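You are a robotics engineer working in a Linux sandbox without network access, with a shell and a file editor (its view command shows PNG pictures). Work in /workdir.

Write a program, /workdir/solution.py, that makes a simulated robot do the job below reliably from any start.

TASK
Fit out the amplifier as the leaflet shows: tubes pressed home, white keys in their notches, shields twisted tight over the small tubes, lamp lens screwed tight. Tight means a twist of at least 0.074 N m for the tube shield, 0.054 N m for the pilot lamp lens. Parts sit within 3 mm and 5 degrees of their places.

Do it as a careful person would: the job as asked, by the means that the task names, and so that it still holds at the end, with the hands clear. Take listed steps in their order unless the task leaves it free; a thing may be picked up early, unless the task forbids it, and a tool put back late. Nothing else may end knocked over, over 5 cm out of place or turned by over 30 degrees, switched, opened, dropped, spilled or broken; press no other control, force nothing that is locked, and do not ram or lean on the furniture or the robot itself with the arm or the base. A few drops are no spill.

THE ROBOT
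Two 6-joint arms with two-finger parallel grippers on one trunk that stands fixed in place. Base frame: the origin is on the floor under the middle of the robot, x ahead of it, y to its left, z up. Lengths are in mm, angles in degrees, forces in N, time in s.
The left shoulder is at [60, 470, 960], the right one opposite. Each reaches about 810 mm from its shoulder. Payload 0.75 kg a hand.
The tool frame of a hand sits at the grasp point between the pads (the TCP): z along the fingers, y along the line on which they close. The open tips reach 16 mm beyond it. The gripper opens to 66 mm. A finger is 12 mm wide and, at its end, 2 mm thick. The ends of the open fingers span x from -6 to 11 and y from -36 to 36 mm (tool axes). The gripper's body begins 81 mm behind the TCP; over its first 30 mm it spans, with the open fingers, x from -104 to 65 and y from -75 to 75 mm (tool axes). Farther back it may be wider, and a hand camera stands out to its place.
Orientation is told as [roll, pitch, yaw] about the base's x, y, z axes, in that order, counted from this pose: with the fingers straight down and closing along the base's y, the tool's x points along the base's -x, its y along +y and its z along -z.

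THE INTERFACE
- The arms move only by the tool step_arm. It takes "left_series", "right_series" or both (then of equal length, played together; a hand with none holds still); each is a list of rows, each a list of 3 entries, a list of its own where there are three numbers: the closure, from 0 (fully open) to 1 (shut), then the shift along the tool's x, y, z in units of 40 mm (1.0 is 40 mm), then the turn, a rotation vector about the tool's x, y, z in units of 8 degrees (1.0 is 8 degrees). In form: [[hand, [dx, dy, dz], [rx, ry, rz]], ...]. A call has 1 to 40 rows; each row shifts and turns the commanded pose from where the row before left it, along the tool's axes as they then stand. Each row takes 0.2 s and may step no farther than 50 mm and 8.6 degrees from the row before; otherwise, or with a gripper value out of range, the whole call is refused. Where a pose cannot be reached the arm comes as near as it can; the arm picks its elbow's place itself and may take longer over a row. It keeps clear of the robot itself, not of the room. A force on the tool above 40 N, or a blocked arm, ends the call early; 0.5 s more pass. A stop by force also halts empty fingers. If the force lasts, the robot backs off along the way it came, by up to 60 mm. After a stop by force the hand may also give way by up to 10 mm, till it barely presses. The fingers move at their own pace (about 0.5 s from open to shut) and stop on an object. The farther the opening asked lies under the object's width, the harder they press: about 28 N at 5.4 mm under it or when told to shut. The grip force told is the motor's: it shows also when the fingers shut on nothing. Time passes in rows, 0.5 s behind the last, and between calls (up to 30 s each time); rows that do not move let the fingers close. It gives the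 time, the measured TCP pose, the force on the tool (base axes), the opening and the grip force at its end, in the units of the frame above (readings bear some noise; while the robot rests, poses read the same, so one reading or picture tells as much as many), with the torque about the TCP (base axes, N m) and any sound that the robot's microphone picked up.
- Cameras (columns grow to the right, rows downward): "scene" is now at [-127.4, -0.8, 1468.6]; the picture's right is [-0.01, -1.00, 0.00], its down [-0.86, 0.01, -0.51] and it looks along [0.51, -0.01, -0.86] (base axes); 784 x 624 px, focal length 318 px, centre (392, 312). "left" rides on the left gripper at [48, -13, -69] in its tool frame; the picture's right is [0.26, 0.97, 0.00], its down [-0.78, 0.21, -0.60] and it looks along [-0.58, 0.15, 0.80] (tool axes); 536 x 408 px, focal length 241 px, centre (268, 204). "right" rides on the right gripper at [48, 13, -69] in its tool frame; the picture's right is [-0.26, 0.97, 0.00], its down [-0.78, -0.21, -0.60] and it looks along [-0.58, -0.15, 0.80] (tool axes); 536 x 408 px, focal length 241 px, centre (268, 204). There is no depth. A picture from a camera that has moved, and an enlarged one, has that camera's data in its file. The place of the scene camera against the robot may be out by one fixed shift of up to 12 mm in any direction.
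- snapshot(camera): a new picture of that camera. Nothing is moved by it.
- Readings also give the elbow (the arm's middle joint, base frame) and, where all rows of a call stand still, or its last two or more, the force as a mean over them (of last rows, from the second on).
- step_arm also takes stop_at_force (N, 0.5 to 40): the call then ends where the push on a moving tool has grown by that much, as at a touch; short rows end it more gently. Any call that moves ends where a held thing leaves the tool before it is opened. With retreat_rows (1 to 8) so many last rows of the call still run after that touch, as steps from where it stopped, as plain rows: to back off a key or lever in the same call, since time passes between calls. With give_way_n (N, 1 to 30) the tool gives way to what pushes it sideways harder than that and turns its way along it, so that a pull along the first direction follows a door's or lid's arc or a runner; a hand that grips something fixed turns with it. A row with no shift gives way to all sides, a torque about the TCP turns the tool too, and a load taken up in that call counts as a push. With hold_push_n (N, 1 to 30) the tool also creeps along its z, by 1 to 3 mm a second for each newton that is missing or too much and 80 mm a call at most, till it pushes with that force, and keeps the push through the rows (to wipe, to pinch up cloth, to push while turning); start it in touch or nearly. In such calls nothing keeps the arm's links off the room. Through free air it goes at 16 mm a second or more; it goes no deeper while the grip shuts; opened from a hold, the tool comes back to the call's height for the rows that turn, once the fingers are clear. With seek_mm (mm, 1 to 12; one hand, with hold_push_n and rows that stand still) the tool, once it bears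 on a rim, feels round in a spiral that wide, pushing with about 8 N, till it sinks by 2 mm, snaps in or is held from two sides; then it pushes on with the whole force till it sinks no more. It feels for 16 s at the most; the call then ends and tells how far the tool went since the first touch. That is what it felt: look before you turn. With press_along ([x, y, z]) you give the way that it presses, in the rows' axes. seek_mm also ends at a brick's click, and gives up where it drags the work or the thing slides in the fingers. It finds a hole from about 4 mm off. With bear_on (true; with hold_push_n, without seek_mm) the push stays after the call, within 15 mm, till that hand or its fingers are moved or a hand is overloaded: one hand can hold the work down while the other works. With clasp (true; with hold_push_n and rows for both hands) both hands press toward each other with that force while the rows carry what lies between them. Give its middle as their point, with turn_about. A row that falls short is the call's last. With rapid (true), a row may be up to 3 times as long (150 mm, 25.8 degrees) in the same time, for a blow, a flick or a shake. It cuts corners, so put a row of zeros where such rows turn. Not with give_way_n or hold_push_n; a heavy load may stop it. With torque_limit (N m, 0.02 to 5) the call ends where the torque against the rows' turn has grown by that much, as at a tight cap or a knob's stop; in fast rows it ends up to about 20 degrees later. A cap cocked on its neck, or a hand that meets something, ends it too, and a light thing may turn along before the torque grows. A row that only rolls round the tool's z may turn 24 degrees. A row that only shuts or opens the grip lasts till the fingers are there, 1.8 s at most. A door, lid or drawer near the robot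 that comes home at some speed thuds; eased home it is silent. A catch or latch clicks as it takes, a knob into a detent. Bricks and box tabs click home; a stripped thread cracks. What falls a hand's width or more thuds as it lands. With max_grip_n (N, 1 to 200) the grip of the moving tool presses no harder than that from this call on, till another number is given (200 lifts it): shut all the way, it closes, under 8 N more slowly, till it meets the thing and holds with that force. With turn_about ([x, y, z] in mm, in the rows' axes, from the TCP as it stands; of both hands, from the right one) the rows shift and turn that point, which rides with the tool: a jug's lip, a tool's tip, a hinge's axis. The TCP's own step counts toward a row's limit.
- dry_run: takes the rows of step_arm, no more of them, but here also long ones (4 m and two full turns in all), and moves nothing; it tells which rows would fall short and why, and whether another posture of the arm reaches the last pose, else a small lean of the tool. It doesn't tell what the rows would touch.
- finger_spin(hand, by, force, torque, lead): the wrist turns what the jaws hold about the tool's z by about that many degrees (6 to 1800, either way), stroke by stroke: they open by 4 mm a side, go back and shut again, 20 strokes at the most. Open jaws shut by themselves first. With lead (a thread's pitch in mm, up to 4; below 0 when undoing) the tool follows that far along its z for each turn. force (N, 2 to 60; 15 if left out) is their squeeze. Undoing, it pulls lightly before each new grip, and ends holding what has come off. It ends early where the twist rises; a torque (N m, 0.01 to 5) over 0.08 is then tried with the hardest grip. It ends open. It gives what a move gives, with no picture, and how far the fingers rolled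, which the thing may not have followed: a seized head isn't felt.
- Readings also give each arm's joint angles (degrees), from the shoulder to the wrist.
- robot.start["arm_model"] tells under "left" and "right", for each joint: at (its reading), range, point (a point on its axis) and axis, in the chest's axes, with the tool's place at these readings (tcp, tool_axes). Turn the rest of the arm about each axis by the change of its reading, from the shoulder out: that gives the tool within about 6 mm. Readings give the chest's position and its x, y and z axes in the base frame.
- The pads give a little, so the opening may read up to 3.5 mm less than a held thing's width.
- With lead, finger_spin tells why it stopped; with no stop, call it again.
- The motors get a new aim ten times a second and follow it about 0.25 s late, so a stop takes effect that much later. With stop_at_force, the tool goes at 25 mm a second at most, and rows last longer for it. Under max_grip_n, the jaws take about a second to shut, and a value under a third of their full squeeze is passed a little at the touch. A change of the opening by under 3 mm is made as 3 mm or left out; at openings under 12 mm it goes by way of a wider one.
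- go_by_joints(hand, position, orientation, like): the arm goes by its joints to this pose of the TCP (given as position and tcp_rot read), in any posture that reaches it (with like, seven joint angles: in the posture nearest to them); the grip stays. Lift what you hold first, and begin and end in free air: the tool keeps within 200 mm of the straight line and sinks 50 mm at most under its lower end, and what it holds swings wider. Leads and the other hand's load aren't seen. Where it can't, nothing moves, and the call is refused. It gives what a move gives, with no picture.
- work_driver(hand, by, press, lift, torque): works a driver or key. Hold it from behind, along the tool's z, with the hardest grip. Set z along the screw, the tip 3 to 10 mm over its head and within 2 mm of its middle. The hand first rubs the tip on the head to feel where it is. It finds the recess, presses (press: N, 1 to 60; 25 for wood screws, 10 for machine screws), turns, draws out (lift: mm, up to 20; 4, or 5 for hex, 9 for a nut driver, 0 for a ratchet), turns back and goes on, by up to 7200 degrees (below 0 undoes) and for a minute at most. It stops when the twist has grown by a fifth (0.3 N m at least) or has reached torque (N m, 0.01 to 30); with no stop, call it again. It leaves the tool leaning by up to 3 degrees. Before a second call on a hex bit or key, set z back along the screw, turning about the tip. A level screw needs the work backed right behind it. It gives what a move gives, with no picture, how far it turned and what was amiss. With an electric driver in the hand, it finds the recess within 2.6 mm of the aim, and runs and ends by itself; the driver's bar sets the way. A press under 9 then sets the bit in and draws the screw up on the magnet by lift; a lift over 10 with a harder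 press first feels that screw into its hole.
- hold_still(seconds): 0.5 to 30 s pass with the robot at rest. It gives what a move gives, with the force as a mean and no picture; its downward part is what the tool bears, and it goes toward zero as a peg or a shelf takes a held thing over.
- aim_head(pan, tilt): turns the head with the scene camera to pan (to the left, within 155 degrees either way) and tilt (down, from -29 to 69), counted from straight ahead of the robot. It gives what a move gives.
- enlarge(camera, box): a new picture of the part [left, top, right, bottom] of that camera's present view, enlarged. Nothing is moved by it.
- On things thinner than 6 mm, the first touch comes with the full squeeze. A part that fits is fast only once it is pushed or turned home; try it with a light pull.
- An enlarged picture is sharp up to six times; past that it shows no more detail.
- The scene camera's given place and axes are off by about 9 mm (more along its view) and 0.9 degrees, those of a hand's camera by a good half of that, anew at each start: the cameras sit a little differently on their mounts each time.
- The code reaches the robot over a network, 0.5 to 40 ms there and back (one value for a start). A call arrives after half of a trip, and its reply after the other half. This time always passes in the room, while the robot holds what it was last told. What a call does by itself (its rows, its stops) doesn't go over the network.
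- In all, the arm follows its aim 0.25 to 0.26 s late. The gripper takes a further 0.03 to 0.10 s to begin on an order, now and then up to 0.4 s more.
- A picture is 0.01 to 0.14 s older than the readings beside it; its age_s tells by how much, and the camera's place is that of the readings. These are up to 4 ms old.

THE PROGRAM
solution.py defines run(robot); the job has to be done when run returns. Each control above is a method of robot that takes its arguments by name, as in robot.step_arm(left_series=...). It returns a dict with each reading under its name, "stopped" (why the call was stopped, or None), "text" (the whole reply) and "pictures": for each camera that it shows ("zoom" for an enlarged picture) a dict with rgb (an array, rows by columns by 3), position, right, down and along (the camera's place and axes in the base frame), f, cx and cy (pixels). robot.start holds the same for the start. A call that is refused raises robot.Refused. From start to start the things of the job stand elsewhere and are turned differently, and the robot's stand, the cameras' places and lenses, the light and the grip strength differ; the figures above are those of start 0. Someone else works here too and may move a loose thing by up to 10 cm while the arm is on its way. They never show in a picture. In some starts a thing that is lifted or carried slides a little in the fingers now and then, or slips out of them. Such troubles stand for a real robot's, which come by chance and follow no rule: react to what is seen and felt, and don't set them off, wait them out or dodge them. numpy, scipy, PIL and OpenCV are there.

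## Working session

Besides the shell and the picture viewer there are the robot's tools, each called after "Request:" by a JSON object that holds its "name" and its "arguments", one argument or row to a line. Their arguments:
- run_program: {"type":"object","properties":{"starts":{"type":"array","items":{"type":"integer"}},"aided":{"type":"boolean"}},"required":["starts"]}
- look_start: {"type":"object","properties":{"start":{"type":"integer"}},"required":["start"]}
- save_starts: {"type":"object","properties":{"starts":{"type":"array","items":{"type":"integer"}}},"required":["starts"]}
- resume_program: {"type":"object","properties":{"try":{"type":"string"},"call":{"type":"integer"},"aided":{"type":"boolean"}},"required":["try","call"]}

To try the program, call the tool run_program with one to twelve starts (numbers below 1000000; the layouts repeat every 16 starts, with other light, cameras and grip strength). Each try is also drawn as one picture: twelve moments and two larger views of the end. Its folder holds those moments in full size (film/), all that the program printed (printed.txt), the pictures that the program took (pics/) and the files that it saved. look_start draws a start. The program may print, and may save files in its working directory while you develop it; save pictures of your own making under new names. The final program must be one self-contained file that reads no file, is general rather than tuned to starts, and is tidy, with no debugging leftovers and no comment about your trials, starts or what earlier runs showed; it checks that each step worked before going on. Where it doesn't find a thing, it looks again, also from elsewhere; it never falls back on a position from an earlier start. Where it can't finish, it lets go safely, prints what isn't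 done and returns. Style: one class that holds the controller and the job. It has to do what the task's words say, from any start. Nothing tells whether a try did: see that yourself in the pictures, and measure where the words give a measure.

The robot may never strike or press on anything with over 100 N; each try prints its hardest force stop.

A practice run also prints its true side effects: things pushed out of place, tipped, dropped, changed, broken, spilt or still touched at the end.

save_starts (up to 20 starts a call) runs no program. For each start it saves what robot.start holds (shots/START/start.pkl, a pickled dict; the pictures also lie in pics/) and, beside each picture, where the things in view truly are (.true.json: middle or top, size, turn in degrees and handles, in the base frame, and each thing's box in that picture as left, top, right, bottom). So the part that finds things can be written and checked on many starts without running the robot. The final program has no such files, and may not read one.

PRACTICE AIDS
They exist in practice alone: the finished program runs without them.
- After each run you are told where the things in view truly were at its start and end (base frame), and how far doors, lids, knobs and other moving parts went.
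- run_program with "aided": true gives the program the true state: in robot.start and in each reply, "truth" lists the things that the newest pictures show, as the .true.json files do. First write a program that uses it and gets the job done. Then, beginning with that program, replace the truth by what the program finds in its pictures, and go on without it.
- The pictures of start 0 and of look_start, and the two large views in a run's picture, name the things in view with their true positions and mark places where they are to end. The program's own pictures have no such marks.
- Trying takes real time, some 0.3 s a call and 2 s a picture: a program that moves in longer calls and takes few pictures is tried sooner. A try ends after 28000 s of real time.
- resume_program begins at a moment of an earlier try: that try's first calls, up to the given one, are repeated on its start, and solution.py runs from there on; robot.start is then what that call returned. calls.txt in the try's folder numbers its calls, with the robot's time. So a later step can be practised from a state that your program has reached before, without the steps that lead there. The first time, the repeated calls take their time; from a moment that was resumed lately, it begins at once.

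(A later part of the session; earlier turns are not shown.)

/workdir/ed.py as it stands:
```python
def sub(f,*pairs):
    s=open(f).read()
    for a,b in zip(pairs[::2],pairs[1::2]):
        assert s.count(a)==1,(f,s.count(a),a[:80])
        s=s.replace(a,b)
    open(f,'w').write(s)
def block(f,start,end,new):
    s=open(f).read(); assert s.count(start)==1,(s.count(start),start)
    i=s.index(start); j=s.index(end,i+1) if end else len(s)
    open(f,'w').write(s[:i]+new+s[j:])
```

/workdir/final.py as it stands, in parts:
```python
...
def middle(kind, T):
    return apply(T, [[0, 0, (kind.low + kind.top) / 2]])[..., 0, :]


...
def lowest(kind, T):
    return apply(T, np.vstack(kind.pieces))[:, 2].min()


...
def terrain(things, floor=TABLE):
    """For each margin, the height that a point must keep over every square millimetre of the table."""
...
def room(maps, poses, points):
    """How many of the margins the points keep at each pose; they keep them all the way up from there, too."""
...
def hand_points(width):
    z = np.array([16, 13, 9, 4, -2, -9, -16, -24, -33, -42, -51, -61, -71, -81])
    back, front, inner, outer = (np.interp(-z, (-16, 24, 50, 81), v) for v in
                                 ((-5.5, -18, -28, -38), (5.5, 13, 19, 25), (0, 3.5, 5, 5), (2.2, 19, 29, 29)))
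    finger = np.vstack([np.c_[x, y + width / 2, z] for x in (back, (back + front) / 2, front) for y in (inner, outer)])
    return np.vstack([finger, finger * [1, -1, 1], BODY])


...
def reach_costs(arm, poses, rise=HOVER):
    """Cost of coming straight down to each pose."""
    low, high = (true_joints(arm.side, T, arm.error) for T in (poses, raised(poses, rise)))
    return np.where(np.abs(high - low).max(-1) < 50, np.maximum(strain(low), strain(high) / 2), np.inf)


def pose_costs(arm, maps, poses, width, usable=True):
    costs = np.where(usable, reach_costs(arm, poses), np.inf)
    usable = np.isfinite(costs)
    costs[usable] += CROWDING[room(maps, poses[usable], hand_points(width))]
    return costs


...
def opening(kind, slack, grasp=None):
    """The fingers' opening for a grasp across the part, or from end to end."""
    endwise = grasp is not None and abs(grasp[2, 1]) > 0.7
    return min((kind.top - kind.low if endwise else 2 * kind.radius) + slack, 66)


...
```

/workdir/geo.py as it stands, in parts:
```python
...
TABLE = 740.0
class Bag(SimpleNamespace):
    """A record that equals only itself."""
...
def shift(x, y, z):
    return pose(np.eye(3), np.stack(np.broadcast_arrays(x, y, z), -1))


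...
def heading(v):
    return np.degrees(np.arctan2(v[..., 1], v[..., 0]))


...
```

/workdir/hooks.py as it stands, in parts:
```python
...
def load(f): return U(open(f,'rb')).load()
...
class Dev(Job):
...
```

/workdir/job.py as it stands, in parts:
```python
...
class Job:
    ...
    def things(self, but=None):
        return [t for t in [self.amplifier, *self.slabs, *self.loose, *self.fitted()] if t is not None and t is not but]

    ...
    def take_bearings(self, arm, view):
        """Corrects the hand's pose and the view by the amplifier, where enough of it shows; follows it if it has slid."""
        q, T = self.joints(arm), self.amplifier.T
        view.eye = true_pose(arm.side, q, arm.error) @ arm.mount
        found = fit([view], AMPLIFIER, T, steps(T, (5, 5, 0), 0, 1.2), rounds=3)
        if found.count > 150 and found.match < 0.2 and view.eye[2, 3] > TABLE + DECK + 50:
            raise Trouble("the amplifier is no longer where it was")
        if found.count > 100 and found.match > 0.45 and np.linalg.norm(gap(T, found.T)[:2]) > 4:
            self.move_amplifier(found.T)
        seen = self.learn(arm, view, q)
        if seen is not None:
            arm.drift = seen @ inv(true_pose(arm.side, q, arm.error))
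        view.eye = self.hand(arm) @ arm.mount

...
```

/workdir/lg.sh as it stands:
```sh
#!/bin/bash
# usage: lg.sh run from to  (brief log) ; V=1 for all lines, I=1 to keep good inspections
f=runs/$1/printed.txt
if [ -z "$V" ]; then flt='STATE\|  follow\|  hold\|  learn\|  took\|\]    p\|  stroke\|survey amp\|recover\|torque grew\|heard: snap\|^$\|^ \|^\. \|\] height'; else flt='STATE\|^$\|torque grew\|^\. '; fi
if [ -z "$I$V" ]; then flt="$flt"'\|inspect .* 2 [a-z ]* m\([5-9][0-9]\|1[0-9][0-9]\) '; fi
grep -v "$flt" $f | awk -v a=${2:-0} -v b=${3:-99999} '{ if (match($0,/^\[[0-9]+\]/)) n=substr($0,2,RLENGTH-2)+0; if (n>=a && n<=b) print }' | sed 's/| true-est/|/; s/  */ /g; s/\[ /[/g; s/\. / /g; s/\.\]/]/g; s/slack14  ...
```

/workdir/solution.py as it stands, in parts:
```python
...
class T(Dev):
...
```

Request:
{"name": "resume_program", "arguments": {
  "try": "058_start4",
  "call": 231,
  "aided": true
}}

```text
start 4: the program ran to its end; ended at 688 s after 277 calls; force stops 0; side effects: none; picture: runs/060_start4/film.png
truly, at the start (base frame, mm): amplifier chassis middle [578.0, 38.0, 801.0], turned -91.0 degrees; power tube middle [582.0, 413.0, 793.0], turned -50.0 degrees; power tube middle [582.0, 346.0, 793.0], turned -145.0 degrees; rectifier tube middle [581.0, 274.0, 787.0], turned -65.0 degrees; small glass tube middle [482.0, 372.0, 750.0], turned 96.0 degrees; small glass tube middle [484.0, 464.0, 750.0], turned 66.0 degrees; small glass tube middle [480.0, 268.0, 750.0], turned -173.0 degrees; tube shield middle [423.0, -424.0, 754.0], turned 35.0 degrees; tube shield middle [505.0, -286.0, 762.0], turned -72.0 degrees; tube shield middle [593.0, -203.0, 763.0], turned 2.0 degrees; pilot lamp lens middle [517.0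, -182.0, 758.0], turned 158.0 degrees; shield board middle [552.0, -255.0, 744.0], turned -88.0 degrees
truly, at the end (base frame, mm): amplifier chassis middle [578.0, 38.0, 801.0], turned -91.0 degrees; power tube middle [614.0, 37.0, 841.0], turned -89.0 degrees; power tube middle [615.0, 95.0, 841.0], turned -90.0 degrees; rectifier tube middle [613.0, -21.0, 835.0], turned -90.0 degrees; small glass tube middle [475.0, 371.0, 751.0], turned -174.0 degrees; small glass tube middle [484.0, 464.0, 750.0], turned 66.0 degrees; small glass tube middle [480.0, 268.0, 750.0], turned -173.0 degrees; tube shield middle [423.0, -424.0, 754.0], turned 35.0 degrees; tube shield middle [505.0, -286.0, 762.0], turned -72.0 degrees; tube shield middle [593.0, -203.0, 763.0], turned 2.0 degrees; pilot lamp lens middle [517.0, -182.0, 758.0], turned 158.0 degrees; shield board middle [552.0, -255.0, 744.0], turned -88.0 degrees; amplifier leaflet middle [810.0, 36.0, 873.0], turned -91.0 degrees; yellow patch lead middle [691.0, -310.0, 748.0]; tube holder middle [553.0, 346.0, 749.0], turned -90.0 degrees; green patch lead middle [769.0, -310.0, 748.0]
 [-0.4  0.2 -0.7  0.4  0.2 -0. ]
[467]   hold 65 61 61 23 [ 0.2  0.2  0.9 -0.5 -0.6  1.1] | true-est [-1.1  0.1  0.4] tilt 1/2 key-0
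[467]   learn left m0.00 n0 None
[469]   hold 67 48 48 28 [-0.1 -0.1  0.3  0.1 -0.5 -1.3] | true-est [-1.1  0.2  0.5] tilt 1/0 key1
[469]   learn left m0.52 n84 None
[476]    p0 [-0.3 -0.5  3.1  0.1  0.1 -0.3] F[-4.4  6.2  0.4] M[-0.06, -0.02, -0.07] w27.1 g30.8
[477]    p0 [-0.6 -0.5  3.2  0.1  0.3 -0.3] F[-0.4  1.6 -0.7] M[-0.07, -0.04, -0.13] w27.1 g31.1
[479] STATE fasten rectifier tube t=651 cpu=41
[486] key rectifier tube [ 1.9 -0.7] False m0.51/208 [ 0.2 -0.1  0.  -0.1] | true-est [-2.  -0.4 -0.2] tilt 0/0 key1
[500]   heard: snap
[503] STATE check_key rectifier tube t=683 cpu=42
[508] key rectifier tube [1.3 1.1] True m0.52/211 [ 0.3  0.1  0.  -0.2] | true-est [-2.  -0.4 -0.6] tilt 0/0 key-0
[508] END t 687.8 cpu 43 troubles 1 ['small tube 1', 'small tube 2', 'small tube 3', 'tube shield 1', 'tube shield 2', 'tube shield 3', 'pilot lamp lens']
.                                                                                                                                                                                                                                                                                                                                                                                                                                                                                                                                                                                                                                                                                                                                                                                                                                                                                                                                                                                                                                                                                                                                                                                                                                                                                                                                                                                                                                                                                                                                                            .
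```

```bash
cd /workdir && V=1 W=150 ./lg.sh 060_start4 231 900 | grep -v "follow\|learn\|took"
```

```text
[231] take power left cost 2/3 depth2 beta40 -> seat
[252] hold 56 55 57 [0 0.1 -0.1 0.1 0.1 0 ] | [-1.7 -0.1 1.3] tilt 1/1 key4
[254] hold 50 53 53 [-0.5 -0 0.5 -0 0.3 -0 ] | [-1.7 -0.2 0.6] tilt 0/1 key4
[260] p0 [0.4 -0.3 1.2 0 -0.2 0.1] F[8 -6.9 2.8] M[0.07, 0.11, 0.05] w27.4 g31.6
[261] p0 [-0 -0.5 1.3 -0.1 -0.1 0.1] F[-1.9 1.8 0.3] M[-0.08, -0.09, -0.07] w27.4 g31.3
[269] key left power [1.5 3.6] False m0.42/206 [0.1 0 0 0.1] | [-2 -0.3 0.2] tilt 0/0 key0
[281] heard: snap
[291] key left power [0.1 0.2] True m0.45/197 [0.5 0.2 0.1 0 ] | [-2 -0.3 0.6] tilt 0/0 key1
[291] take power left cost 0/1 depth4 beta50 -> seat
[312] hold 63 67 70 [-0.1 0.2 0.4 0.3 0.1 -0 ] | [-2.2 1 1.2] tilt 1/1 key-16
[314] hold 53 58 60 [-0.2 -0.1 0.9 -0.3 -0.1 0 ] | [-1.8 1 0.4] tilt 0/0 key-16
[321] p0 [1.1 -0.4 5.4 -0.1 -0.4 -0.2] F[1.5 -1.3 2.3] M[0.09, 0.02, 0.04] w27.1 g31.3
[322] p0 [0.8 -0.6 5.4 -0.2 -0.3 -0.1] F[0.3 -0.2 -1 ] M[-0.04, -0.09, -0.08] w27.1 g31.1
[330] key right power [8.6 -18 ] False m0.30/210 [0.6 -0.8 0.5 0.3] | [1 -1.3 -4.9] tilt 5/0 key2
[353] key right power [2.6 -1.5] False m0.44/207 [-0.1 -0.2 -0.1 -0 ] | [-2 -0.3 -0.9] tilt 0/0 key1
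[369] heard: snap
[381] key right power [0.9 0.5] True m0.47/197 [0 -0.2 -0.2 0.1] | [-2 -0.3 -0.2] tilt 0/0 key2
[381] take rectifier left cost 3/9 depth9 beta60 -> seat
Trouble: no free way for the arm
[401] recover
[407] hold 60 51 53 [0.2 -0.2 0.5 -0.4 -0.2 0 ] | [1.5 1.7 1.8] tilt 1/0 key12
[419] survey amp [575.2 42.6] -0.7 [array([542., 351]), array([544., -250])]
[443] inspect [331 -60 777] 4 rectifier m104 [333 -61 778] tilt0 key 81 True | [-0.5 3.1 0.1] tilt 0/0 key1
[443] take rectifier left cost 4/11 depth9 beta60 -> seat
[467] hold 65 61 61 23 [0.2 0.2 0.9 -0.5 -0.6 1.1] | [-1.1 0.1 0.4] tilt 1/2 key-0
[469] hold 67 48 48 28 [-0.1 -0.1 0.3 0.1 -0.5 -1.3] | [-1.1 0.2 0.5] tilt 1/0 key1
[476] p0 [-0.3 -0.5 3.1 0.1 0.1 -0.3] F[-4.4 6.2 0.4] M[-0.06, -0.02, -0.07] w27.1 g30.8
[477] p0 [-0.6 -0.5 3.2 0.1 0.3 -0.3] F[-0.4 1.6 -0.7] M[-0.07, -0.04, -0.13] w27.1 g31.1
[486] key rectifier [1.9 -0.7] False m0.51/208 [0.2 -0.1 0 -0.1] | [-2 -0.4 -0.2] tilt 0/0 key1
[500] heard: snap
[508] key rectifier [1.3 1.1] True m0.52/211 [0.3 0.1 0 -0.2] | [-2 -0.4 -0.6] tilt 0/0 key-0
[508] END t 687.8 cpu 43 troubles 1 ['small 1', 'small tube 2', 'small tube 3', 'tube shield 1', 'tube shield 2', 'tube shield 3', 'pilot lamp lens']
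```

```bash
cd /workdir && cat runs/05[0-8]_*/printed.txt | grep -o "learn [a-z]* m[-0-9.]* n[0-9]*" | awk '{m=substr($3,2);n=substr($4,2); if(n+0>=120){b=int(m*20)/20; h[b]++}} END{for(b in h) print b,h[b]}' | sort -n | tr '\n' ';'; echo; grep -H "learn [a-z]* m\(0.[0-3]\|-\)[0-9.]* n[1-9][0-9][0-9]" runs/05[0-8]_*/printed.txt | cut -c1-90 | head -40
```

```text
0.25 3;0.35 2;0.4 2;0.45 15;0.5 24;0.55 48;0.6 35;0.65 30;0.7 14;0.75 6;0.8 2;
runs/050_start62/printed.txt:[632]   learn left m0.38 n264 None
runs/056_start59/printed.txt:[499]   learn right m0.37 n206 None
runs/056_start59/printed.txt:[514]   learn right m0.29 n137 None
runs/056_start59/printed.txt:[524]   learn right m0.29 n103 None
runs/056_start59/printed.txt:[526]   learn right m0.26 n128 None
runs/056_start63/printed.txt:[552]   learn left m0.18 n117 None
runs/056_start63/printed.txt:[585]   learn left m0.26 n154 None
```

```bash
cd /workdir && V=1 W=140 ./lg.sh 056_start63 545 600 | grep -v took; ls runs/056_start63/o058*; V=1 W=140 ./lg.sh 050_start62 625 640
```

```text
[550] hold 37 38 38 [0.5 0 -1.2 -0.6 0 0 ] 
[550] learn left m0.00 n0 None
[552] hold 35 35 35 [0.1 0.2 -0.1 -0.2 -0.4 -0 ] 
[552] learn left m0.18 n117 None
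[555] p0 [1.2 -0.6 1.1 -0.3 0.1 0.3] F[2.4 -1.6 0 ] M[-0.04, 0.01, 0.0] w19.4 g33.2
[556] p8 [1.7 -1.1 0.6 -0.6 -0 0.6] F[-4.1 3.9 11.6] M[0.01, -0.03, -0.07] w19.4 g32.7
[557] heard: snap
[557] p15 [1.2 -1.2 -0.7 -0.7 0 0.9] F[-9.2 6.5 19.6] M[0.11, -0.07, -0.13] w19.4 g32.8
[558] p0 [1 -1.1 -0.6 -0.8 0.1 1 ] F[-4.3 1.1 1.5] M[0.09, -0.1, -0.05] w19.4 g33.0
[560] take small left cost 11/14 depth12 beta80 -> seat
[569] follow m0.35/195 [0.7 0.2 -0.4] 
[571] follow m0.37/196 [-0.3 0.2 -0.1] 
[583] hold 22 31 28 [0.1 0.4 1.1 0.3 -0.1 -0 ] 
[583] learn left m0.42 n26 None
[585] hold 29 34 33 [0.1 -0.1 -0.2 1.6 0 -0 ] 
[585] learn left m0.26 n154 None
[591] p0 [0.7 -1.2 3 -0.4 0 0.1] F[1.7 -1.3 0.6] M[-0.05, 0.16, -0.07] w19.2 g33.0
[592] p8 [0.7 -1.3 1.1 -0.5 0 0.3] F[-2.2 4.4 10.2] M[0.0, 0.03, -0.09] w19.2 g32.8
[593] heard: snap
[593] p15 [0.8 -1.8 0.2 -0.4 -0.1 0.2] F[0.1 1.5 15.7] M[0.18, -0.03, 0.03] w19.2 g32.9
[594] p0 [0.7 -1.6 0.1 -0.1 -0 0.3] F[-1.2 1.8 0.5] M[0.1, -0.06, 0.03] w19.2 g32.9
[596] drag small left cost 25 [-30 0 0] from [512.6 224 748.1]
runs/056_start63/o0583_align.jpg
runs/056_start63/o0583_hold.jpg
runs/056_start63/o0585_align.jpg
runs/056_start63/o0585_hold.jpg
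[630] hold 34 30 32 [-0.2 0.2 -0.4 0.4 -0 -0 ] 
[630] learn left m0.00 n0 None
[632] hold 22 29 36 [7.4 0.6 1.8 0.1 -8.8 0 ] 
[632] learn left m0.38 n264 None
[638] p0 [1.3 -1.6 7.5 -0.4 -0.6 -0.1] F[0.9 -0.4 3.6] M[-0.15, -0.17, 0.01] w19.2 g32.0
[639] p8 [1.6 -1.7 7.2 -0.5 -0.5 0 ] F[-6.1 6.1 11.6] M[-0.07, -0.09, 0.08] w19.2 g32.4
```

```bash
cd /workdir && ./py - <<'E'
from ed import *
sub('job.py',"if found.count > 150 and found.match < 0.2 and","if found.count > 120 and found.match < 0.3 and")
E
cat plan.py; ./lg.sh 056_start59 1090 1300
```

```text
from parts import *

# ---------------------------------------------------------------- room for the hand

MARGINS = (0, 1, 2, 3, 5, 8, 12)
CROWDING = np.array([np.inf, 40, 16, 8, 4, 1.5, 0.5, 0])  # cost by the number of margins that are kept
MAP_CORNER, MAP_SIZE = np.array([100, -800]), np.array([800, 1600])
HOVER = 70.0
OVER_PARTS = TABLE + 98  # no loose part reaches higher


def terrain(things, floor=TABLE):
    """For each margin, the height that a point must keep over every square millimetre of the table."""
    heights = np.full(MAP_SIZE, floor, np.float32)
    heights[:175 - MAP_CORNER[0]] = 840  # the robot's trunk and shoulders
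    for side in SIDES:
        cv2.circle(heights, (shoulder(side)[:2] - MAP_CORNER)[::-1].astype(int).tolist(), 140, 1200, -1)
    for points in (apply(thing.T, piece) for thing in things for piece in thing.kind.pieces):
        solid = hull(points)
        low, high = (np.clip(v[:2] - MAP_CORNER, 0, MAP_SIZE - 1).astype(int) for v in (points.min(0), points.max(0) + 1))
        cells = grid(*map(np.arange, low, high + 1)).astype(int)
        up = np.where(np.abs(solid[:, 2]) < 1e-4, 1e-4, solid[:, 2])
        z = -((cells + MAP_CORNER + 0.5) @ solid[:, :2].T + solid[:, 3]) / up
        top, bottom = z[:, up > 0].min(1), z[:, up < 0].max(1)
        np.maximum.at(heights, tuple(cells[top >= bottom].T), top[top >= bottom])
    maps = []
    for margin, more in zip(MARGINS, np.diff(MARGINS, prepend=0)):
        heights = cv2.dilate(heights, cv2.getStructuringElement(cv2.MORPH_ELLIPSE, (2 * int(more) + 1,) * 2))
        maps.append(heights + 0.5 + margin / 4)
    return maps


def room(maps, poses, points):
    """How many of the margins the points keep at each pose; they keep them all the way up from there, too."""
    kept = np.zeros(len(poses), int)
    for first in range(0, len(poses), 500):
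        at = apply(poses[first:first + 500], points)
        cells = np.clip(at[..., :2] - MAP_CORNER, 0, MAP_SIZE - 1).astype(int) @ [MAP_SIZE[1], 1]
        free = np.arange(len(at))
        for heights in maps:
            free = free[(at[free, :, 2] > heights.ravel()[cells[free]]).all(1)]
            kept[first + free] += 1
    return kept


def crust(*spans):
    """Points on the faces of a box, with an allowance."""
    axes = [np.linspace(a - 5, b + 5, int((b - a + 10) / 19) + 2) for a, b in spans]
    points = grid(*axes)
    return points[((points == points.min(0)) | (points == points.max(0))).any(1)]


BODY = np.vstack([crust((-25, 25), (-75, 75), (-108, -81)), crust((-45, 12), (-30, 30), (-150, -100)),
                  crust((38, 60), (-23, 23), (-98, -76)), crust((-104, -70), (-30, 30), (-140, -102)),
                  crust((-122, -115), (-30, 30), (-130, -120))] + [ring(45, z) for z in np.arange(-245, -150, 18)])


def hand_points(width):
    z = np.array([16, 13, 9, 4, -2, -9, -16, -24, -33, -42, -51, -61, -71, -81])
    back, front, inner, outer = (np.interp(-z, (-16, 24, 50, 81), v) for v in
                                 ((-5.5, -18, -28, -38), (5.5, 13, 19, 25), (0, 3.5, 5, 5), (2.2, 19, 29, 29)))
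    finger = np.vstack([np.c_[x, y + width / 2, z] for x in (back, (back + front) / 2, front) for y in (inner, outer)])
    return np.vstack([finger, finger * [1, -1, 1], BODY])


def strain(q):
    """Cost of a posture: it grows toward the joints' limits and toward a straight elbow or wrist."""
    spare, elbow, wrist = np.minimum(q - JOINT_LOW, JOINT_HIGH - q).min(-1), q[..., 2], q[..., 4]
    cost = np.interp(spare, (2, 6, 14), (8, 2, 0)) + np.interp(elbow, (30, 40, 48), (8, 2, 0)) + np.interp(wrist, (10, 20, 35), (8, 2, 0))
    return np.where((spare > 2) & (wrist > 10), cost, np.inf)


def reach_costs(arm, poses, rise=HOVER):
    """Cost of coming straight down to each pose."""
    low, high = (true_joints(arm.side, T, arm.error) for T in (poses, raised(poses, rise)))
    return np.where(np.abs(high - low).max(-1) < 50, np.maximum(strain(low), strain(high) / 2), np.inf)


def pose_costs(arm, maps, poses, width, usable=True):
    costs = np.where(usable, reach_costs(arm, poses), np.inf)
    usable = np.isfinite(costs)
    costs[usable] += CROWDING[room(maps, poses[usable], hand_points(width))]
    return costs


# ---------------------------------------------------------------- grasps

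AZIMUTHS = np.arange(0, 360, 10)
EYE = (48, 0, -69)  # about where the camera sits on either hand
REGRASP, SLIDE, DRAG = 12.0, 5.0, 18.0  # costs of an extra move
BACKLASH = 1.3  # how much farther than the holder the fingertips in its hole must go
CRADLE = 1.3  # opening of fingertips that rest on top of a lying part, in radii
SLACKS = ((14, 0), (9, 2), (5, 6))  # how much wider than the part the fingers open, and the cost of that


def grasp_table(heights, depths, tilts=(*range(0, 101, 10), 115, 130, 145), rolls=(0, 180)):
    """Hand poses in a part's frame, by shape of grasp and azimuth, and the cost of each shape; the best values come first."""
    index = grid(range(len(heights)), range(len(depths)), tilts, rolls)
    height, depth = np.take(heights, index[:, 0].astype(int)), np.take(depths, index[:, 1].astype(int))
    tilt, roll = index[:, 2:].T
    poses = pointing(np.outer(height, UP)[:, None], AZIMUTHS, tilt[:, None], roll[:, None]) @ shift(0, 0, -depth[:, None])
    eyes = apply(poses[:, 0], [EYE])[:, 0]
    endwise = np.interp(angle_between(unit(eyes - np.outer(height, UP)), UP), (10, 35), (7, 0)) + (roll == 180)
    foot = inv(poses[:, 0])[:, :3, 3] - EYE
    cut_off = np.interp(np.degrees(np.arctan2(foot[:, 0], foot[:, 2])), (-4, 10), (0, 4))
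    return poses, (index[:, 0] + index[:, 1] * (index[:, 1] + 1) + np.interp(tilt, (50, 70, 100), (0, 1, 5)) + endwise + cut_off)[:, None]


for _kind, _heights, _depths in ((POWER, (45, 53, 37, 61), (6, 12, 15)), (RECTIFIER, (42, 35, 50), (6, 12, 15)),
                                 (SMALL, (29, 20, 35, 9), (9, 12.5, 15)), (SHIELD, (42, 51, 30, 18, 8), (7, 12, 15)),
                                 (LENS, (7, 9), (11.5, 13))):
    _kind.grasps, _kind.grasp_costs = grasp_table(_heights, _depths)
    _kind.end_grasps = grasp_table([(_kind.low + _kind.top) / 2], [9.5], [90], (90, 270))[0]
    _kind.cradle = 35 if _kind.keyed else 0.45 * _kind.top


def opening(kind, slack, grasp=None):
    """The fingers' opening for a grasp across the part, or from end to end."""
    endwise = grasp is not None and abs(grasp[2, 1]) > 0.7
    return min((kind.top - kind.low if endwise else 2 * kind.radius) + slack, 66)


def varied(costs, variety):
    """Costs with a random share, so that a move that has failed is not simply made again."""
    return costs + variety * rng.random(np.shape(costs)[0]).reshape(-1, *[1] * (np.ndim(costs) - 1))


def plan_transfer(arms, maps, part, seat, spot, variety):
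    """The best next move of a part: onto its seat, or else to the spot, where it is set down for a better grasp."""
    kind, count = part.kind, len(AZIMUTHS)
    under = 0 if upright(part.T) else heading(-part.T[2, :3])
    G = turn(2, under) @ kind.grasps
    above = np.abs(wrapped(AZIMUTHS)) <= (180 if upright(part.T) else 40)
    skew = 0 if upright(part.T) else np.abs(wrapped(AZIMUTHS)) / 10
    standing = shift(*spot, TABLE - kind.low)
    beds = shift(*spot, TABLE + kind.girth) @ lying(kind, np.arange(0, 360, 30))
    level = kind.grasps[:, 0]
    eyes = apply(G, [EYE])[..., 0, :]
    blind = kind.keyed * np.interp(np.abs(heading(-eyes)), (35, 55), (0, 4)) + np.interp(eyes[..., 2], (20, 45), (2, 0))
    tables = []
    for arm in arms:
        takes = np.array([pose_costs(arm, maps, part.T @ G, opening(kind, slack), above) + extra for slack, extra in SLACKS])
        tables.append(Bag(arm=arm, grasps=G, take=takes.min(0) + varied(kind.grasp_costs, variety) + skew, slack=takes.argmin(0),
                          put=pose_costs(arm, maps, seat @ G, opening(kind, 8)) + reach_costs(arm, seat @ G) + blind,
                          stand=pose_costs(arm, maps, standing @ G, opening(kind, 14)),
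                          lay=pose_costs(arm, maps, beds[:, None] @ level, opening(kind, 14))))
    turned = (np.arange(count) + np.arange(count)[:, None]) % count  # [spin, azimuth]
    if kind.keyed:
        from_standing = np.min([(t.stand[:, turned] + (t.put + kind.grasp_costs)[:, None]).min((0, 2)) for t in tables], 0)
        from_standing = np.minimum(from_standing, from_standing.min() + REGRASP)
    else:
        from_standing = np.full(count, min((t.stand.min(1) + (t.put + kind.grasp_costs).min(1)).min() for t in tables))
    from_lying = np.min([(t.lay + np.minimum((t.stand + kind.grasp_costs).min(1) + REGRASP + from_standing.min(),
                                             np.inf if kind.keyed else (t.put + kind.grasp_costs).min(1))).min(1) for t in tables], 0)
    moves = []

    def offer(table, costs, goals, final):
        shape, goal, azimuth = np.unravel_index(np.argmin(costs), costs.shape)
        moves.append(Bag(cost=costs.min(), arm=table.arm, grasp=table.grasps[shape, azimuth], goal=goals[goal], final=final,
                         slack=SLACKS[table.slack[shape, azimuth]][0], first=table.take[shape, azimuth]))

    spins = turn(2, AZIMUTHS)
    for t in tables:
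        take = t.take[:, None]
        if not kind.keyed:
            offer(t, take + t.put[:, turned], seat @ spins, True)
        elif part.key_seen:
            offer(t, take + t.put[:, None], [seat], True)
        offer(t, take + t.stand[:, turned] + REGRASP + from_standing[:, None], standing @ spins, False)
        if not upright(part.T):
            offer(t, take + (t.lay.T + REGRASP + from_lying)[..., None] + 4 * skew, beds @ turn(2, -under), False)
        if not upright(part.T) and kind in (SMALL, SHIELD):
            ends = Bag(arm=t.arm, grasps=turn(2, under) @ kind.end_grasps, slack=np.zeros((2, count), int))
            ends.take = pose_costs(t.arm, maps, part.T @ ends.grasps, 66, np.abs(wrapped(AZIMUTHS)) <= 60) + skew + (10 if kind is SMALL else 25)
            lay = pose_costs(t.arm, maps, beds[:, None] @ kind.end_grasps[:, 0], 66)
            offer(ends, varied(ends.take, variety)[:, None] + (lay.T + REGRASP + from_lying)[..., None] + 4 * skew, beds @ turn(2, -under), False)
    return min(moves, key=lambda move: move.cost)


def plan_rest(arm, maps, spot):
    """The best pose at the spot, standing or lying, for the part that the arm holds."""
    kind = arm.part.kind
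    standing = shift(*spot, TABLE - kind.low) @ turn(2, AZIMUTHS)
    beds = shift(*spot, TABLE + kind.girth) @ lying(kind, AZIMUTHS) @ turn(2, -heading(arm.grasp[:3, 2]))
    goals = np.r_[standing, beds]
    costs = pose_costs(arm, maps, goals @ arm.grasp, opening(kind, 14, arm.grasp)) + np.repeat([0, 5], len(AZIMUTHS))
    return goals[np.argmin(costs)]


def grasping_cost(arms, maps, kind, poses, skews=(-30, -20, -10, 0, 10, 20, 30)):
    """For each pose of a lying part, turned about its axis so that its x points down: the mean cost of its best few grasps."""
    grasps, extra = kind.grasps[:, np.array(skews) // 10], kind.grasp_costs + np.abs(skews) / 10
    costs = [pose_costs(arm, maps, poses[:, None, None] @ grasps, opening(kind, 12)) + extra for arm in arms]
    return np.sort(np.hstack(costs).reshape(len(poses), -1), 1)[:, :3].mean(1)


def plan_drag(arms, maps, part, variety):
    """The best way to drag a lying part, cradled between the fingertips, to where the fingers have room beside it."""
    kind = part.kind
    frame = part.T @ turn(2, heading(-part.T[2, :3]))
    ways = np.array([length * ring(1, 0, n=24) for length in (12, 20, 30, 45, 60, 80, 105, 130)]).reshape(-1, 3)
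    along = np.linspace(0, 1, 9)[1:]
    core = np.vstack([ring(kind.radius - 3, z) for z in np.linspace(2, kind.top - 4, 9)] + [ring(3, kind.low + 3)])
    core = apply(raised(part.T, 2), core)
    ways = ways[[room(maps[:1], shift(*np.outer(along, way).T), core).all() for way in ways]]
    if not len(ways):
        return Bag(cost=np.inf)
    after = grasping_cost(arms, maps, kind, shift(*ways.T) @ frame, [0]) + np.linalg.norm(ways, axis=1) / 25
    lean, tilt = grid(range(-45, 46, 15), (90, 70, 110, 50, 130, 38, 142)).T
    cradles = frame @ pointing(UP * kind.cradle, lean, tilt, 180) @ shift(0, 0, -16 - 0.7 * kind.radius / np.sin(np.radians(tilt)))
    ease = varied((lean / 12) ** 2 + ((tilt - 90) / 20) ** 2, variety)
    moves = []
    for arm in arms:
        for i in np.argsort(pose_costs(arm, maps, cradles, CRADLE * kind.radius) + ease)[:8]:
            for j in np.argsort(after)[:8]:
                swept = pose_costs(arm, maps, shift(*np.outer(np.r_[0, along], ways[j]).T) @ cradles[i], CRADLE * kind.radius)
                moves.append(Bag(cost=DRAG + swept.max() + ease[i] + after[j], arm=arm, start=cradles[i], way=ways[j]))
    return min(moves, key=lambda move: move.cost)


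def distance(thing, points):
    """How near the points come to the box that is a large thing's body, seen from above."""
    outside = np.abs(apply(inv(thing.T), points)[:, :2]) - thing.kind.pieces[0][-1, :2]
    return np.hypot(*outside.clip(0).T).min()


def plan_slide(arms, things, part, slid_so_far, variety):
    """The best way to slide the holder a little away from a lying part, with the fingertips in one of its holes."""
    holder, amplifier = (next(thing for thing in things if thing.kind is kind) for kind in (HOLDER, AMPLIFIER))
    moves, maps = [Bag(cost=np.inf)], terrain([thing for thing in things if thing is not holder])
    cornered = [thing for thing in things if not upright(thing.T) and distance(amplifier, outline(thing)) < 30]
    after = grasping_cost(arms, maps, part.kind, part.T @ turn(2, [heading(-part.T[2, :3])]))[0]
    azimuth, tilt, roll = grid(range(0, 360, 30), (0, 12, 24), (0, 90, 180, 270)).T
    for _, at in HOLES[:3] if distance(holder, outline(part)) < 15 else ():
        pin = apply(holder.T, [*at, HOLDER.top - 7])
        lever = np.cross(UP, pin - holder.T[:3, 3]) / 65
        starts = pointing(pin, azimuth, tilt, roll) @ shift(0, 0, -16)
        for way in ring(22, 0, n=12):
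            step = way - lever * (lever @ way) / (1 + lever @ lever)
            step = np.r_[step, UP * np.degrees(lever @ step / 65)]
            slid, off = Bag(kind=HOLDER, T=moved(holder.T, step)), np.linalg.norm((slid_so_far + step) * [1, 1, 1, 2, 2, 2])
            clear, squeezing = distance(slid, outline(part)), any(distance(slid, outline(other)) == 0 for other in cornered)
            if off < 36 and distance(amplifier, outline(slid)) > 12 and not squeezing and clear > distance(holder, outline(part)) + 8:
                for arm in arms:
                    costs = np.maximum(*(pose_costs(arm, maps, shift(*k * way) @ starts, 0) for k in (0, BACKLASH))) + tilt / 12
                    cost = SLIDE + after + costs.min() + max(25 - clear, 0) / 3 + off / 20 + variety * rng.random()
                    moves.append(Bag(cost=cost, arm=arm, start=starts[np.argmin(costs)], way=BACKLASH * way))
    return min(moves, key=lambda move: move.cost)


def plan_twist(arms, maps, part, variety):
    """The hand poses of the best clockwise stroke round a part on its seat."""
    kind, best = part.kind, Bag(cost=np.inf)
    poses = part.T @ kind.grasps
    for arm in arms:
        costs = varied(pose_costs(arm, maps, poses, opening(kind, 10)), variety)
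        q = true_joints(arm.side, poses, arm.error)
        costs[np.abs(q - np.roll(q, 1, 1)).max(-1) > 30] = np.inf
        worst = costs
        for length in range(1, 13):
            worst = np.maximum(worst, np.roll(costs, length, 1))
            total = worst + kind.grasp_costs + (20 + kind.thread / 6) / length
            shape, first = np.unravel_index(np.argmin(total), total.shape)
            if total.min() < best.cost:
                best = Bag(cost=total.min(), arm=arm, stroke=part.T @ turn(2, -np.arange(0, 10 * length + 1, 5)) @ kind.grasps[shape, first])
    return best


def plan_view(arm, maps, target, solids, q, earlier, nearest, side):
    """The arm's best clear, steep view of the target that differs from the earlier ones (camera places); from the side (a heading) if given."""
    azimuth, tilt, roll, farther = grid(range(0, 360, 15), range(0, 50, 15), (0, 180), (0, 20, 40, 65)).T
    poses = pointing(target, azimuth, tilt, roll) @ shift(0, 0, -nearest - farther)
    eyes, joints = (poses @ arm.mount)[:, :3, 3], true_joints(arm.side, poses, arm.error)
    costs = strain(joints) / 2 + np.abs(joints - q).max(-1) / 60 + np.abs(angle_between(unit(eyes - target), UP) - 27) / 5
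    costs += 3 * CROWDING[room(maps, raised(poses, -14), hand_points(66))] + farther / 15
    for eye in earlier:
        costs += np.interp(angle_between(unit(eyes - target), unit(eye - target)), (0, 45), (25, 0))
    if side is not None:
        costs += np.interp(np.abs(wrapped(heading(eyes - target) - side)), (20, 50, 90), (0, 20, 30))
    usable = np.isfinite(costs)
    costs[usable] += [30 * hidden(target + ring(22, 0), eye, solids).mean() for eye in eyes[usable]]
    return Bag(cost=costs.min() + 8 * arm.parked, arm=arm, joints=joints[np.argmin(costs)])


def plan_way(arm, maps, points, start, goal):
    """Ways by the joints from start to goal, lifted at the shoulder by more or less; the best first."""
    ways = []
    for lift in (0, 5, 10, 16, 24, 34, 45):
        corners = np.array([start, start, goal, goal]) - np.outer([0, lift, lift, 0], np.eye(6)[1])
        if within_limits(corners[1:3]).all() or not lift:
            poses = true_pose(arm.side, np.vstack([np.linspace(a, b, n) for a, b, n in zip(corners, corners[1:], (15, 70, 15))]), arm.error)
            away = np.min([np.linalg.norm(gap(poses, end) * [1, 1, 1, 2, 2, 2], axis=1) for end in poses[[0, -1]]], 0)
            kept = room(maps, raised(poses, -np.minimum(away / 3, 35)), points)
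            if kept.min() >= min(kept[0], kept[-1], 4):
                ways.append((CROWDING[kept.clip(1)].max() + lift / 50, corners[1:] if lift else corners[3:]))
    return [way for _, way in sorted(ways, key=lambda w: w[0])]
[1099] turned 120 True
[1101] take lens right cost 4/6 depth5 beta40 -> seat
Trouble: the lens is no longer where it was
[1138] inspect [569 -268 750] 3 lens m86 [634 -264 747] tilt0 
Trouble: there is no way to grasp the lens
[1138] ABORT
[1138] END t 1592.8 cpu 325 troubles 9 ['rectifier tube', 'pilot lamp lens']
```

```bash
cd /workdir && ls runs/056_start59/state_11* runs/056_start59/o113*; cat > tmp/lg1.py <<'E'
from hooks import *
d=load('runs/056_start59/state_1138.pkl')
class R: start={}
j=Dev.__new__(Dev); vars(j).update(d)
print('amp',j.amplifier.T[:3,3],heading(j.amplifier.T[:3,0]),[ (s.kind.name,s.T[:3,3]) for s in j.slabs])
for p in j.loose: print(p.kind.name,middle(p.kind,p.T),p.T[:3,2])
print(j.hints)
part=[p for p in j.loose if p.kind is LENS]
part=part[0] if part else Bag(kind=LENS,T=shift(634,-264,738),key_seen=False)
maps=terrain(j.things(part),min(TABLE,lowest(part.kind,part.T)+1))
for arm in j.arms:
    G=part.T@LENS.grasps
    r=reach_costs(arm,G); print(arm.side,'reach',np.isfinite(r).sum(),r.size,r.min())
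    for slack in (14,9,5):
        c=pose_costs(arm,maps,G,opening(LENS,slack)); print(slack,np.isfinite(c).sum(),c.min())
    print('room',(room(maps,G.reshape(-1,4,4),hand_points(opening(LENS,9)))>0).sum())
E
./py tmp/lg1.py; sed -n 1,140p geo.py
```

```text
runs/056_start59/o1138_inspect.jpg
runs/056_start59/state_1101.pkl
runs/056_start59/state_1112.pkl
runs/056_start59/state_1118.pkl
runs/056_start59/state_1138.pkl
amp [504.4 -74.9 795. ] -4.274547286821739 [('holder', array([474.3, 239.4, 740. ])), ('board', array([ 493.2, -354.6,  740. ]))]
rectifier [603.7 -87.5 756.5] [-0.1  1.  -0. ]
lens [ 634.3 -264.5  747. ] [-0. -0.  1.]
[]
left reach 0 4032 inf
14 0 inf
9 0 inf
5 0 inf
room 0
right reach 660 4032 0.0
14 0 inf
9 0 inf
5 0 inf
room 0
import re
from contextlib import suppress
from types import SimpleNamespace

import cv2
import numpy as np
from scipy.optimize import least_squares
from scipy.spatial import ConvexHull
from scipy.spatial.transform import Rotation

rng = np.random.default_rng(0)
UP = np.array([0.0, 0.0, 1.0])
TABLE = 740.0


class Bag(SimpleNamespace):
    """A record that equals only itself."""
    __eq__, __ne__, __hash__ = object.__eq__, object.__ne__, object.__hash__


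# ---------------------------------------------------------------- poses (mm, degrees)


def unit(v):
    return v / np.maximum(np.linalg.norm(v, axis=-1, keepdims=True), 1e-9)


def pose(R, p):
    T = np.zeros(np.broadcast_shapes(np.shape(R)[:-2], np.shape(p)[:-1]) + (4, 4))
    T[..., :3, :3], T[..., :3, 3], T[..., 3, 3] = R, p, 1
    return T


def shift(x, y, z):
    return pose(np.eye(3), np.stack(np.broadcast_arrays(x, y, z), -1))


def turn(axis, angle):
    """Pose turned about the x, y or z axis (0, 1, 2)."""
    a, i, j = np.radians(angle), (axis + 1) % 3, (axis + 2) % 3
    T = np.tile(np.eye(4), np.shape(a) + (1, 1))
    T[..., i, i] = T[..., j, j] = np.cos(a)
    T[..., j, i], T[..., i, j] = np.sin(a), -np.sin(a)
    return T


def inv(T):
    return np.linalg.inv(T)


def apply(T, points):
    return np.asarray(points, float) @ T[..., :3, :3].swapaxes(-1, -2) + (T[:3, 3] if T.ndim == 2 else T[..., None, :3, 3])


def moved(T, step, pivot=None):
    """T shifted by step[:3] and turned by the rotation vector step[3:] about the pivot, in base axes."""
    step = np.asarray(step, float)
    pivot = T[:3, 3] if pivot is None else pivot
    R = Rotation.from_rotvec(step[..., 3:], degrees=True).as_matrix()
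    return pose(R @ T[:3, :3], R @ (T[:3, 3] - pivot) + pivot + step[..., :3])


def gap(A, B):
    """The step that moves A to B."""
    R = Rotation.from_matrix(B[..., :3, :3] @ A[..., :3, :3].swapaxes(-1, -2))
    return np.concatenate([B[..., :3, 3] - A[..., :3, 3], R.as_rotvec(degrees=True)], -1)


def raised(T, height):
    return shift(0, 0, height) @ T


def angle_between(a, b):
    return np.degrees(np.arccos(np.clip(np.sum(a * b, -1), -1, 1)))


def heading(v):
    return np.degrees(np.arctan2(v[..., 1], v[..., 0]))


def wrapped(angle):
    return (angle + 180) % 360 - 180


def pointing(place, azimuth, tilt, roll=0):
    """Hand pose whose fingers lean by tilt from straight down toward the azimuth."""
    return pose(np.eye(3), place) @ turn(2, azimuth) @ turn(1, 180 - tilt) @ turn(2, roll)


# ---------------------------------------------------------------- arm kinematics

SIDES = {"left": 1, "right": -1}
UPPER_ARM, ELBOW_KINK, FOREARM, WRIST = np.hypot(300, 60), np.degrees(np.arctan2(60, 300)), 300.0, 199.7
JOINT_LOW, JOINT_HIGH = np.array([-170, -100, 27, -170, -101, -170]), np.array([170, 70, 172, 170, 122, 170])
FINGERS_IN_TOOL = shift(3.5, 0, -0.4)
TOOL_DOWN = turn(1, 180)


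def shoulder(side):
    return np.array([60.0, 470.0 * SIDES[side], 960.0])


def joint_signs(side):
    return np.array([-1, 1, 1, -1, 1, -1]) if side == "left" else np.ones(6)


def forward(side, q):
    """Tool pose for joint angles q."""
    q = np.moveaxis(q * joint_signs(side), -1, 0)
    return (shift(*shoulder(side)) @ turn(2, q[0]) @ turn(1, q[1] + ELBOW_KINK) @ shift(0, 0, UPPER_ARM)
            @ turn(1, q[2] - ELBOW_KINK) @ shift(0, 0, FOREARM) @ turn(2, q[3]) @ turn(1, q[4]) @ turn(2, q[5])
            @ shift(0, 0, WRIST))


def inverse(side, T):
    """Joint angles for the tool pose T, with the elbow up and the wrist bent forward."""
    w = T[..., :3, 3] - WRIST * T[..., :3, 2] - shoulder(side)
    cosine = np.clip((np.sum(w * w, -1) - UPPER_ARM ** 2 - FOREARM ** 2) / (2 * UPPER_ARM * FOREARM), -1, 1)
    bend = np.arccos(cosine)
    lean = np.degrees(np.arctan2(np.hypot(w[..., 0], w[..., 1]), w[..., 2])
                      - np.arctan2(FOREARM * np.sin(bend), UPPER_ARM + FOREARM * cosine))
    M = inv(turn(2, heading(w)) @ turn(1, lean + np.degrees(bend))) @ T
    roll, pitch = heading(M[..., :3, 2]), angle_between(M[..., :3, 2], UP)
    spin = np.degrees(np.arctan2(M[..., 2, 1], -M[..., 2, 0]))
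    return np.stack([heading(w), lean - ELBOW_KINK, np.degrees(bend) + ELBOW_KINK, roll, pitch, spin], -1) * joint_signs(side)


def within_limits(q):
    return ((q > JOINT_LOW) & (q < JOINT_HIGH)).all(-1)


def true_pose(side, q, error):
    """Pose of the fingers, given the arm's errors: 6 joint offsets, 6 of its stand, 6 of its hand."""
    middle = np.array([560.0, 0.0, TABLE])
    return (moved(np.eye(4), error[6:12], middle) @ forward(side, q + error[:6])
            @ moved(FINGERS_IN_TOOL, error[12:]))


def true_joints(side, T, error):
    middle = np.array([560.0, 0.0, TABLE])
```

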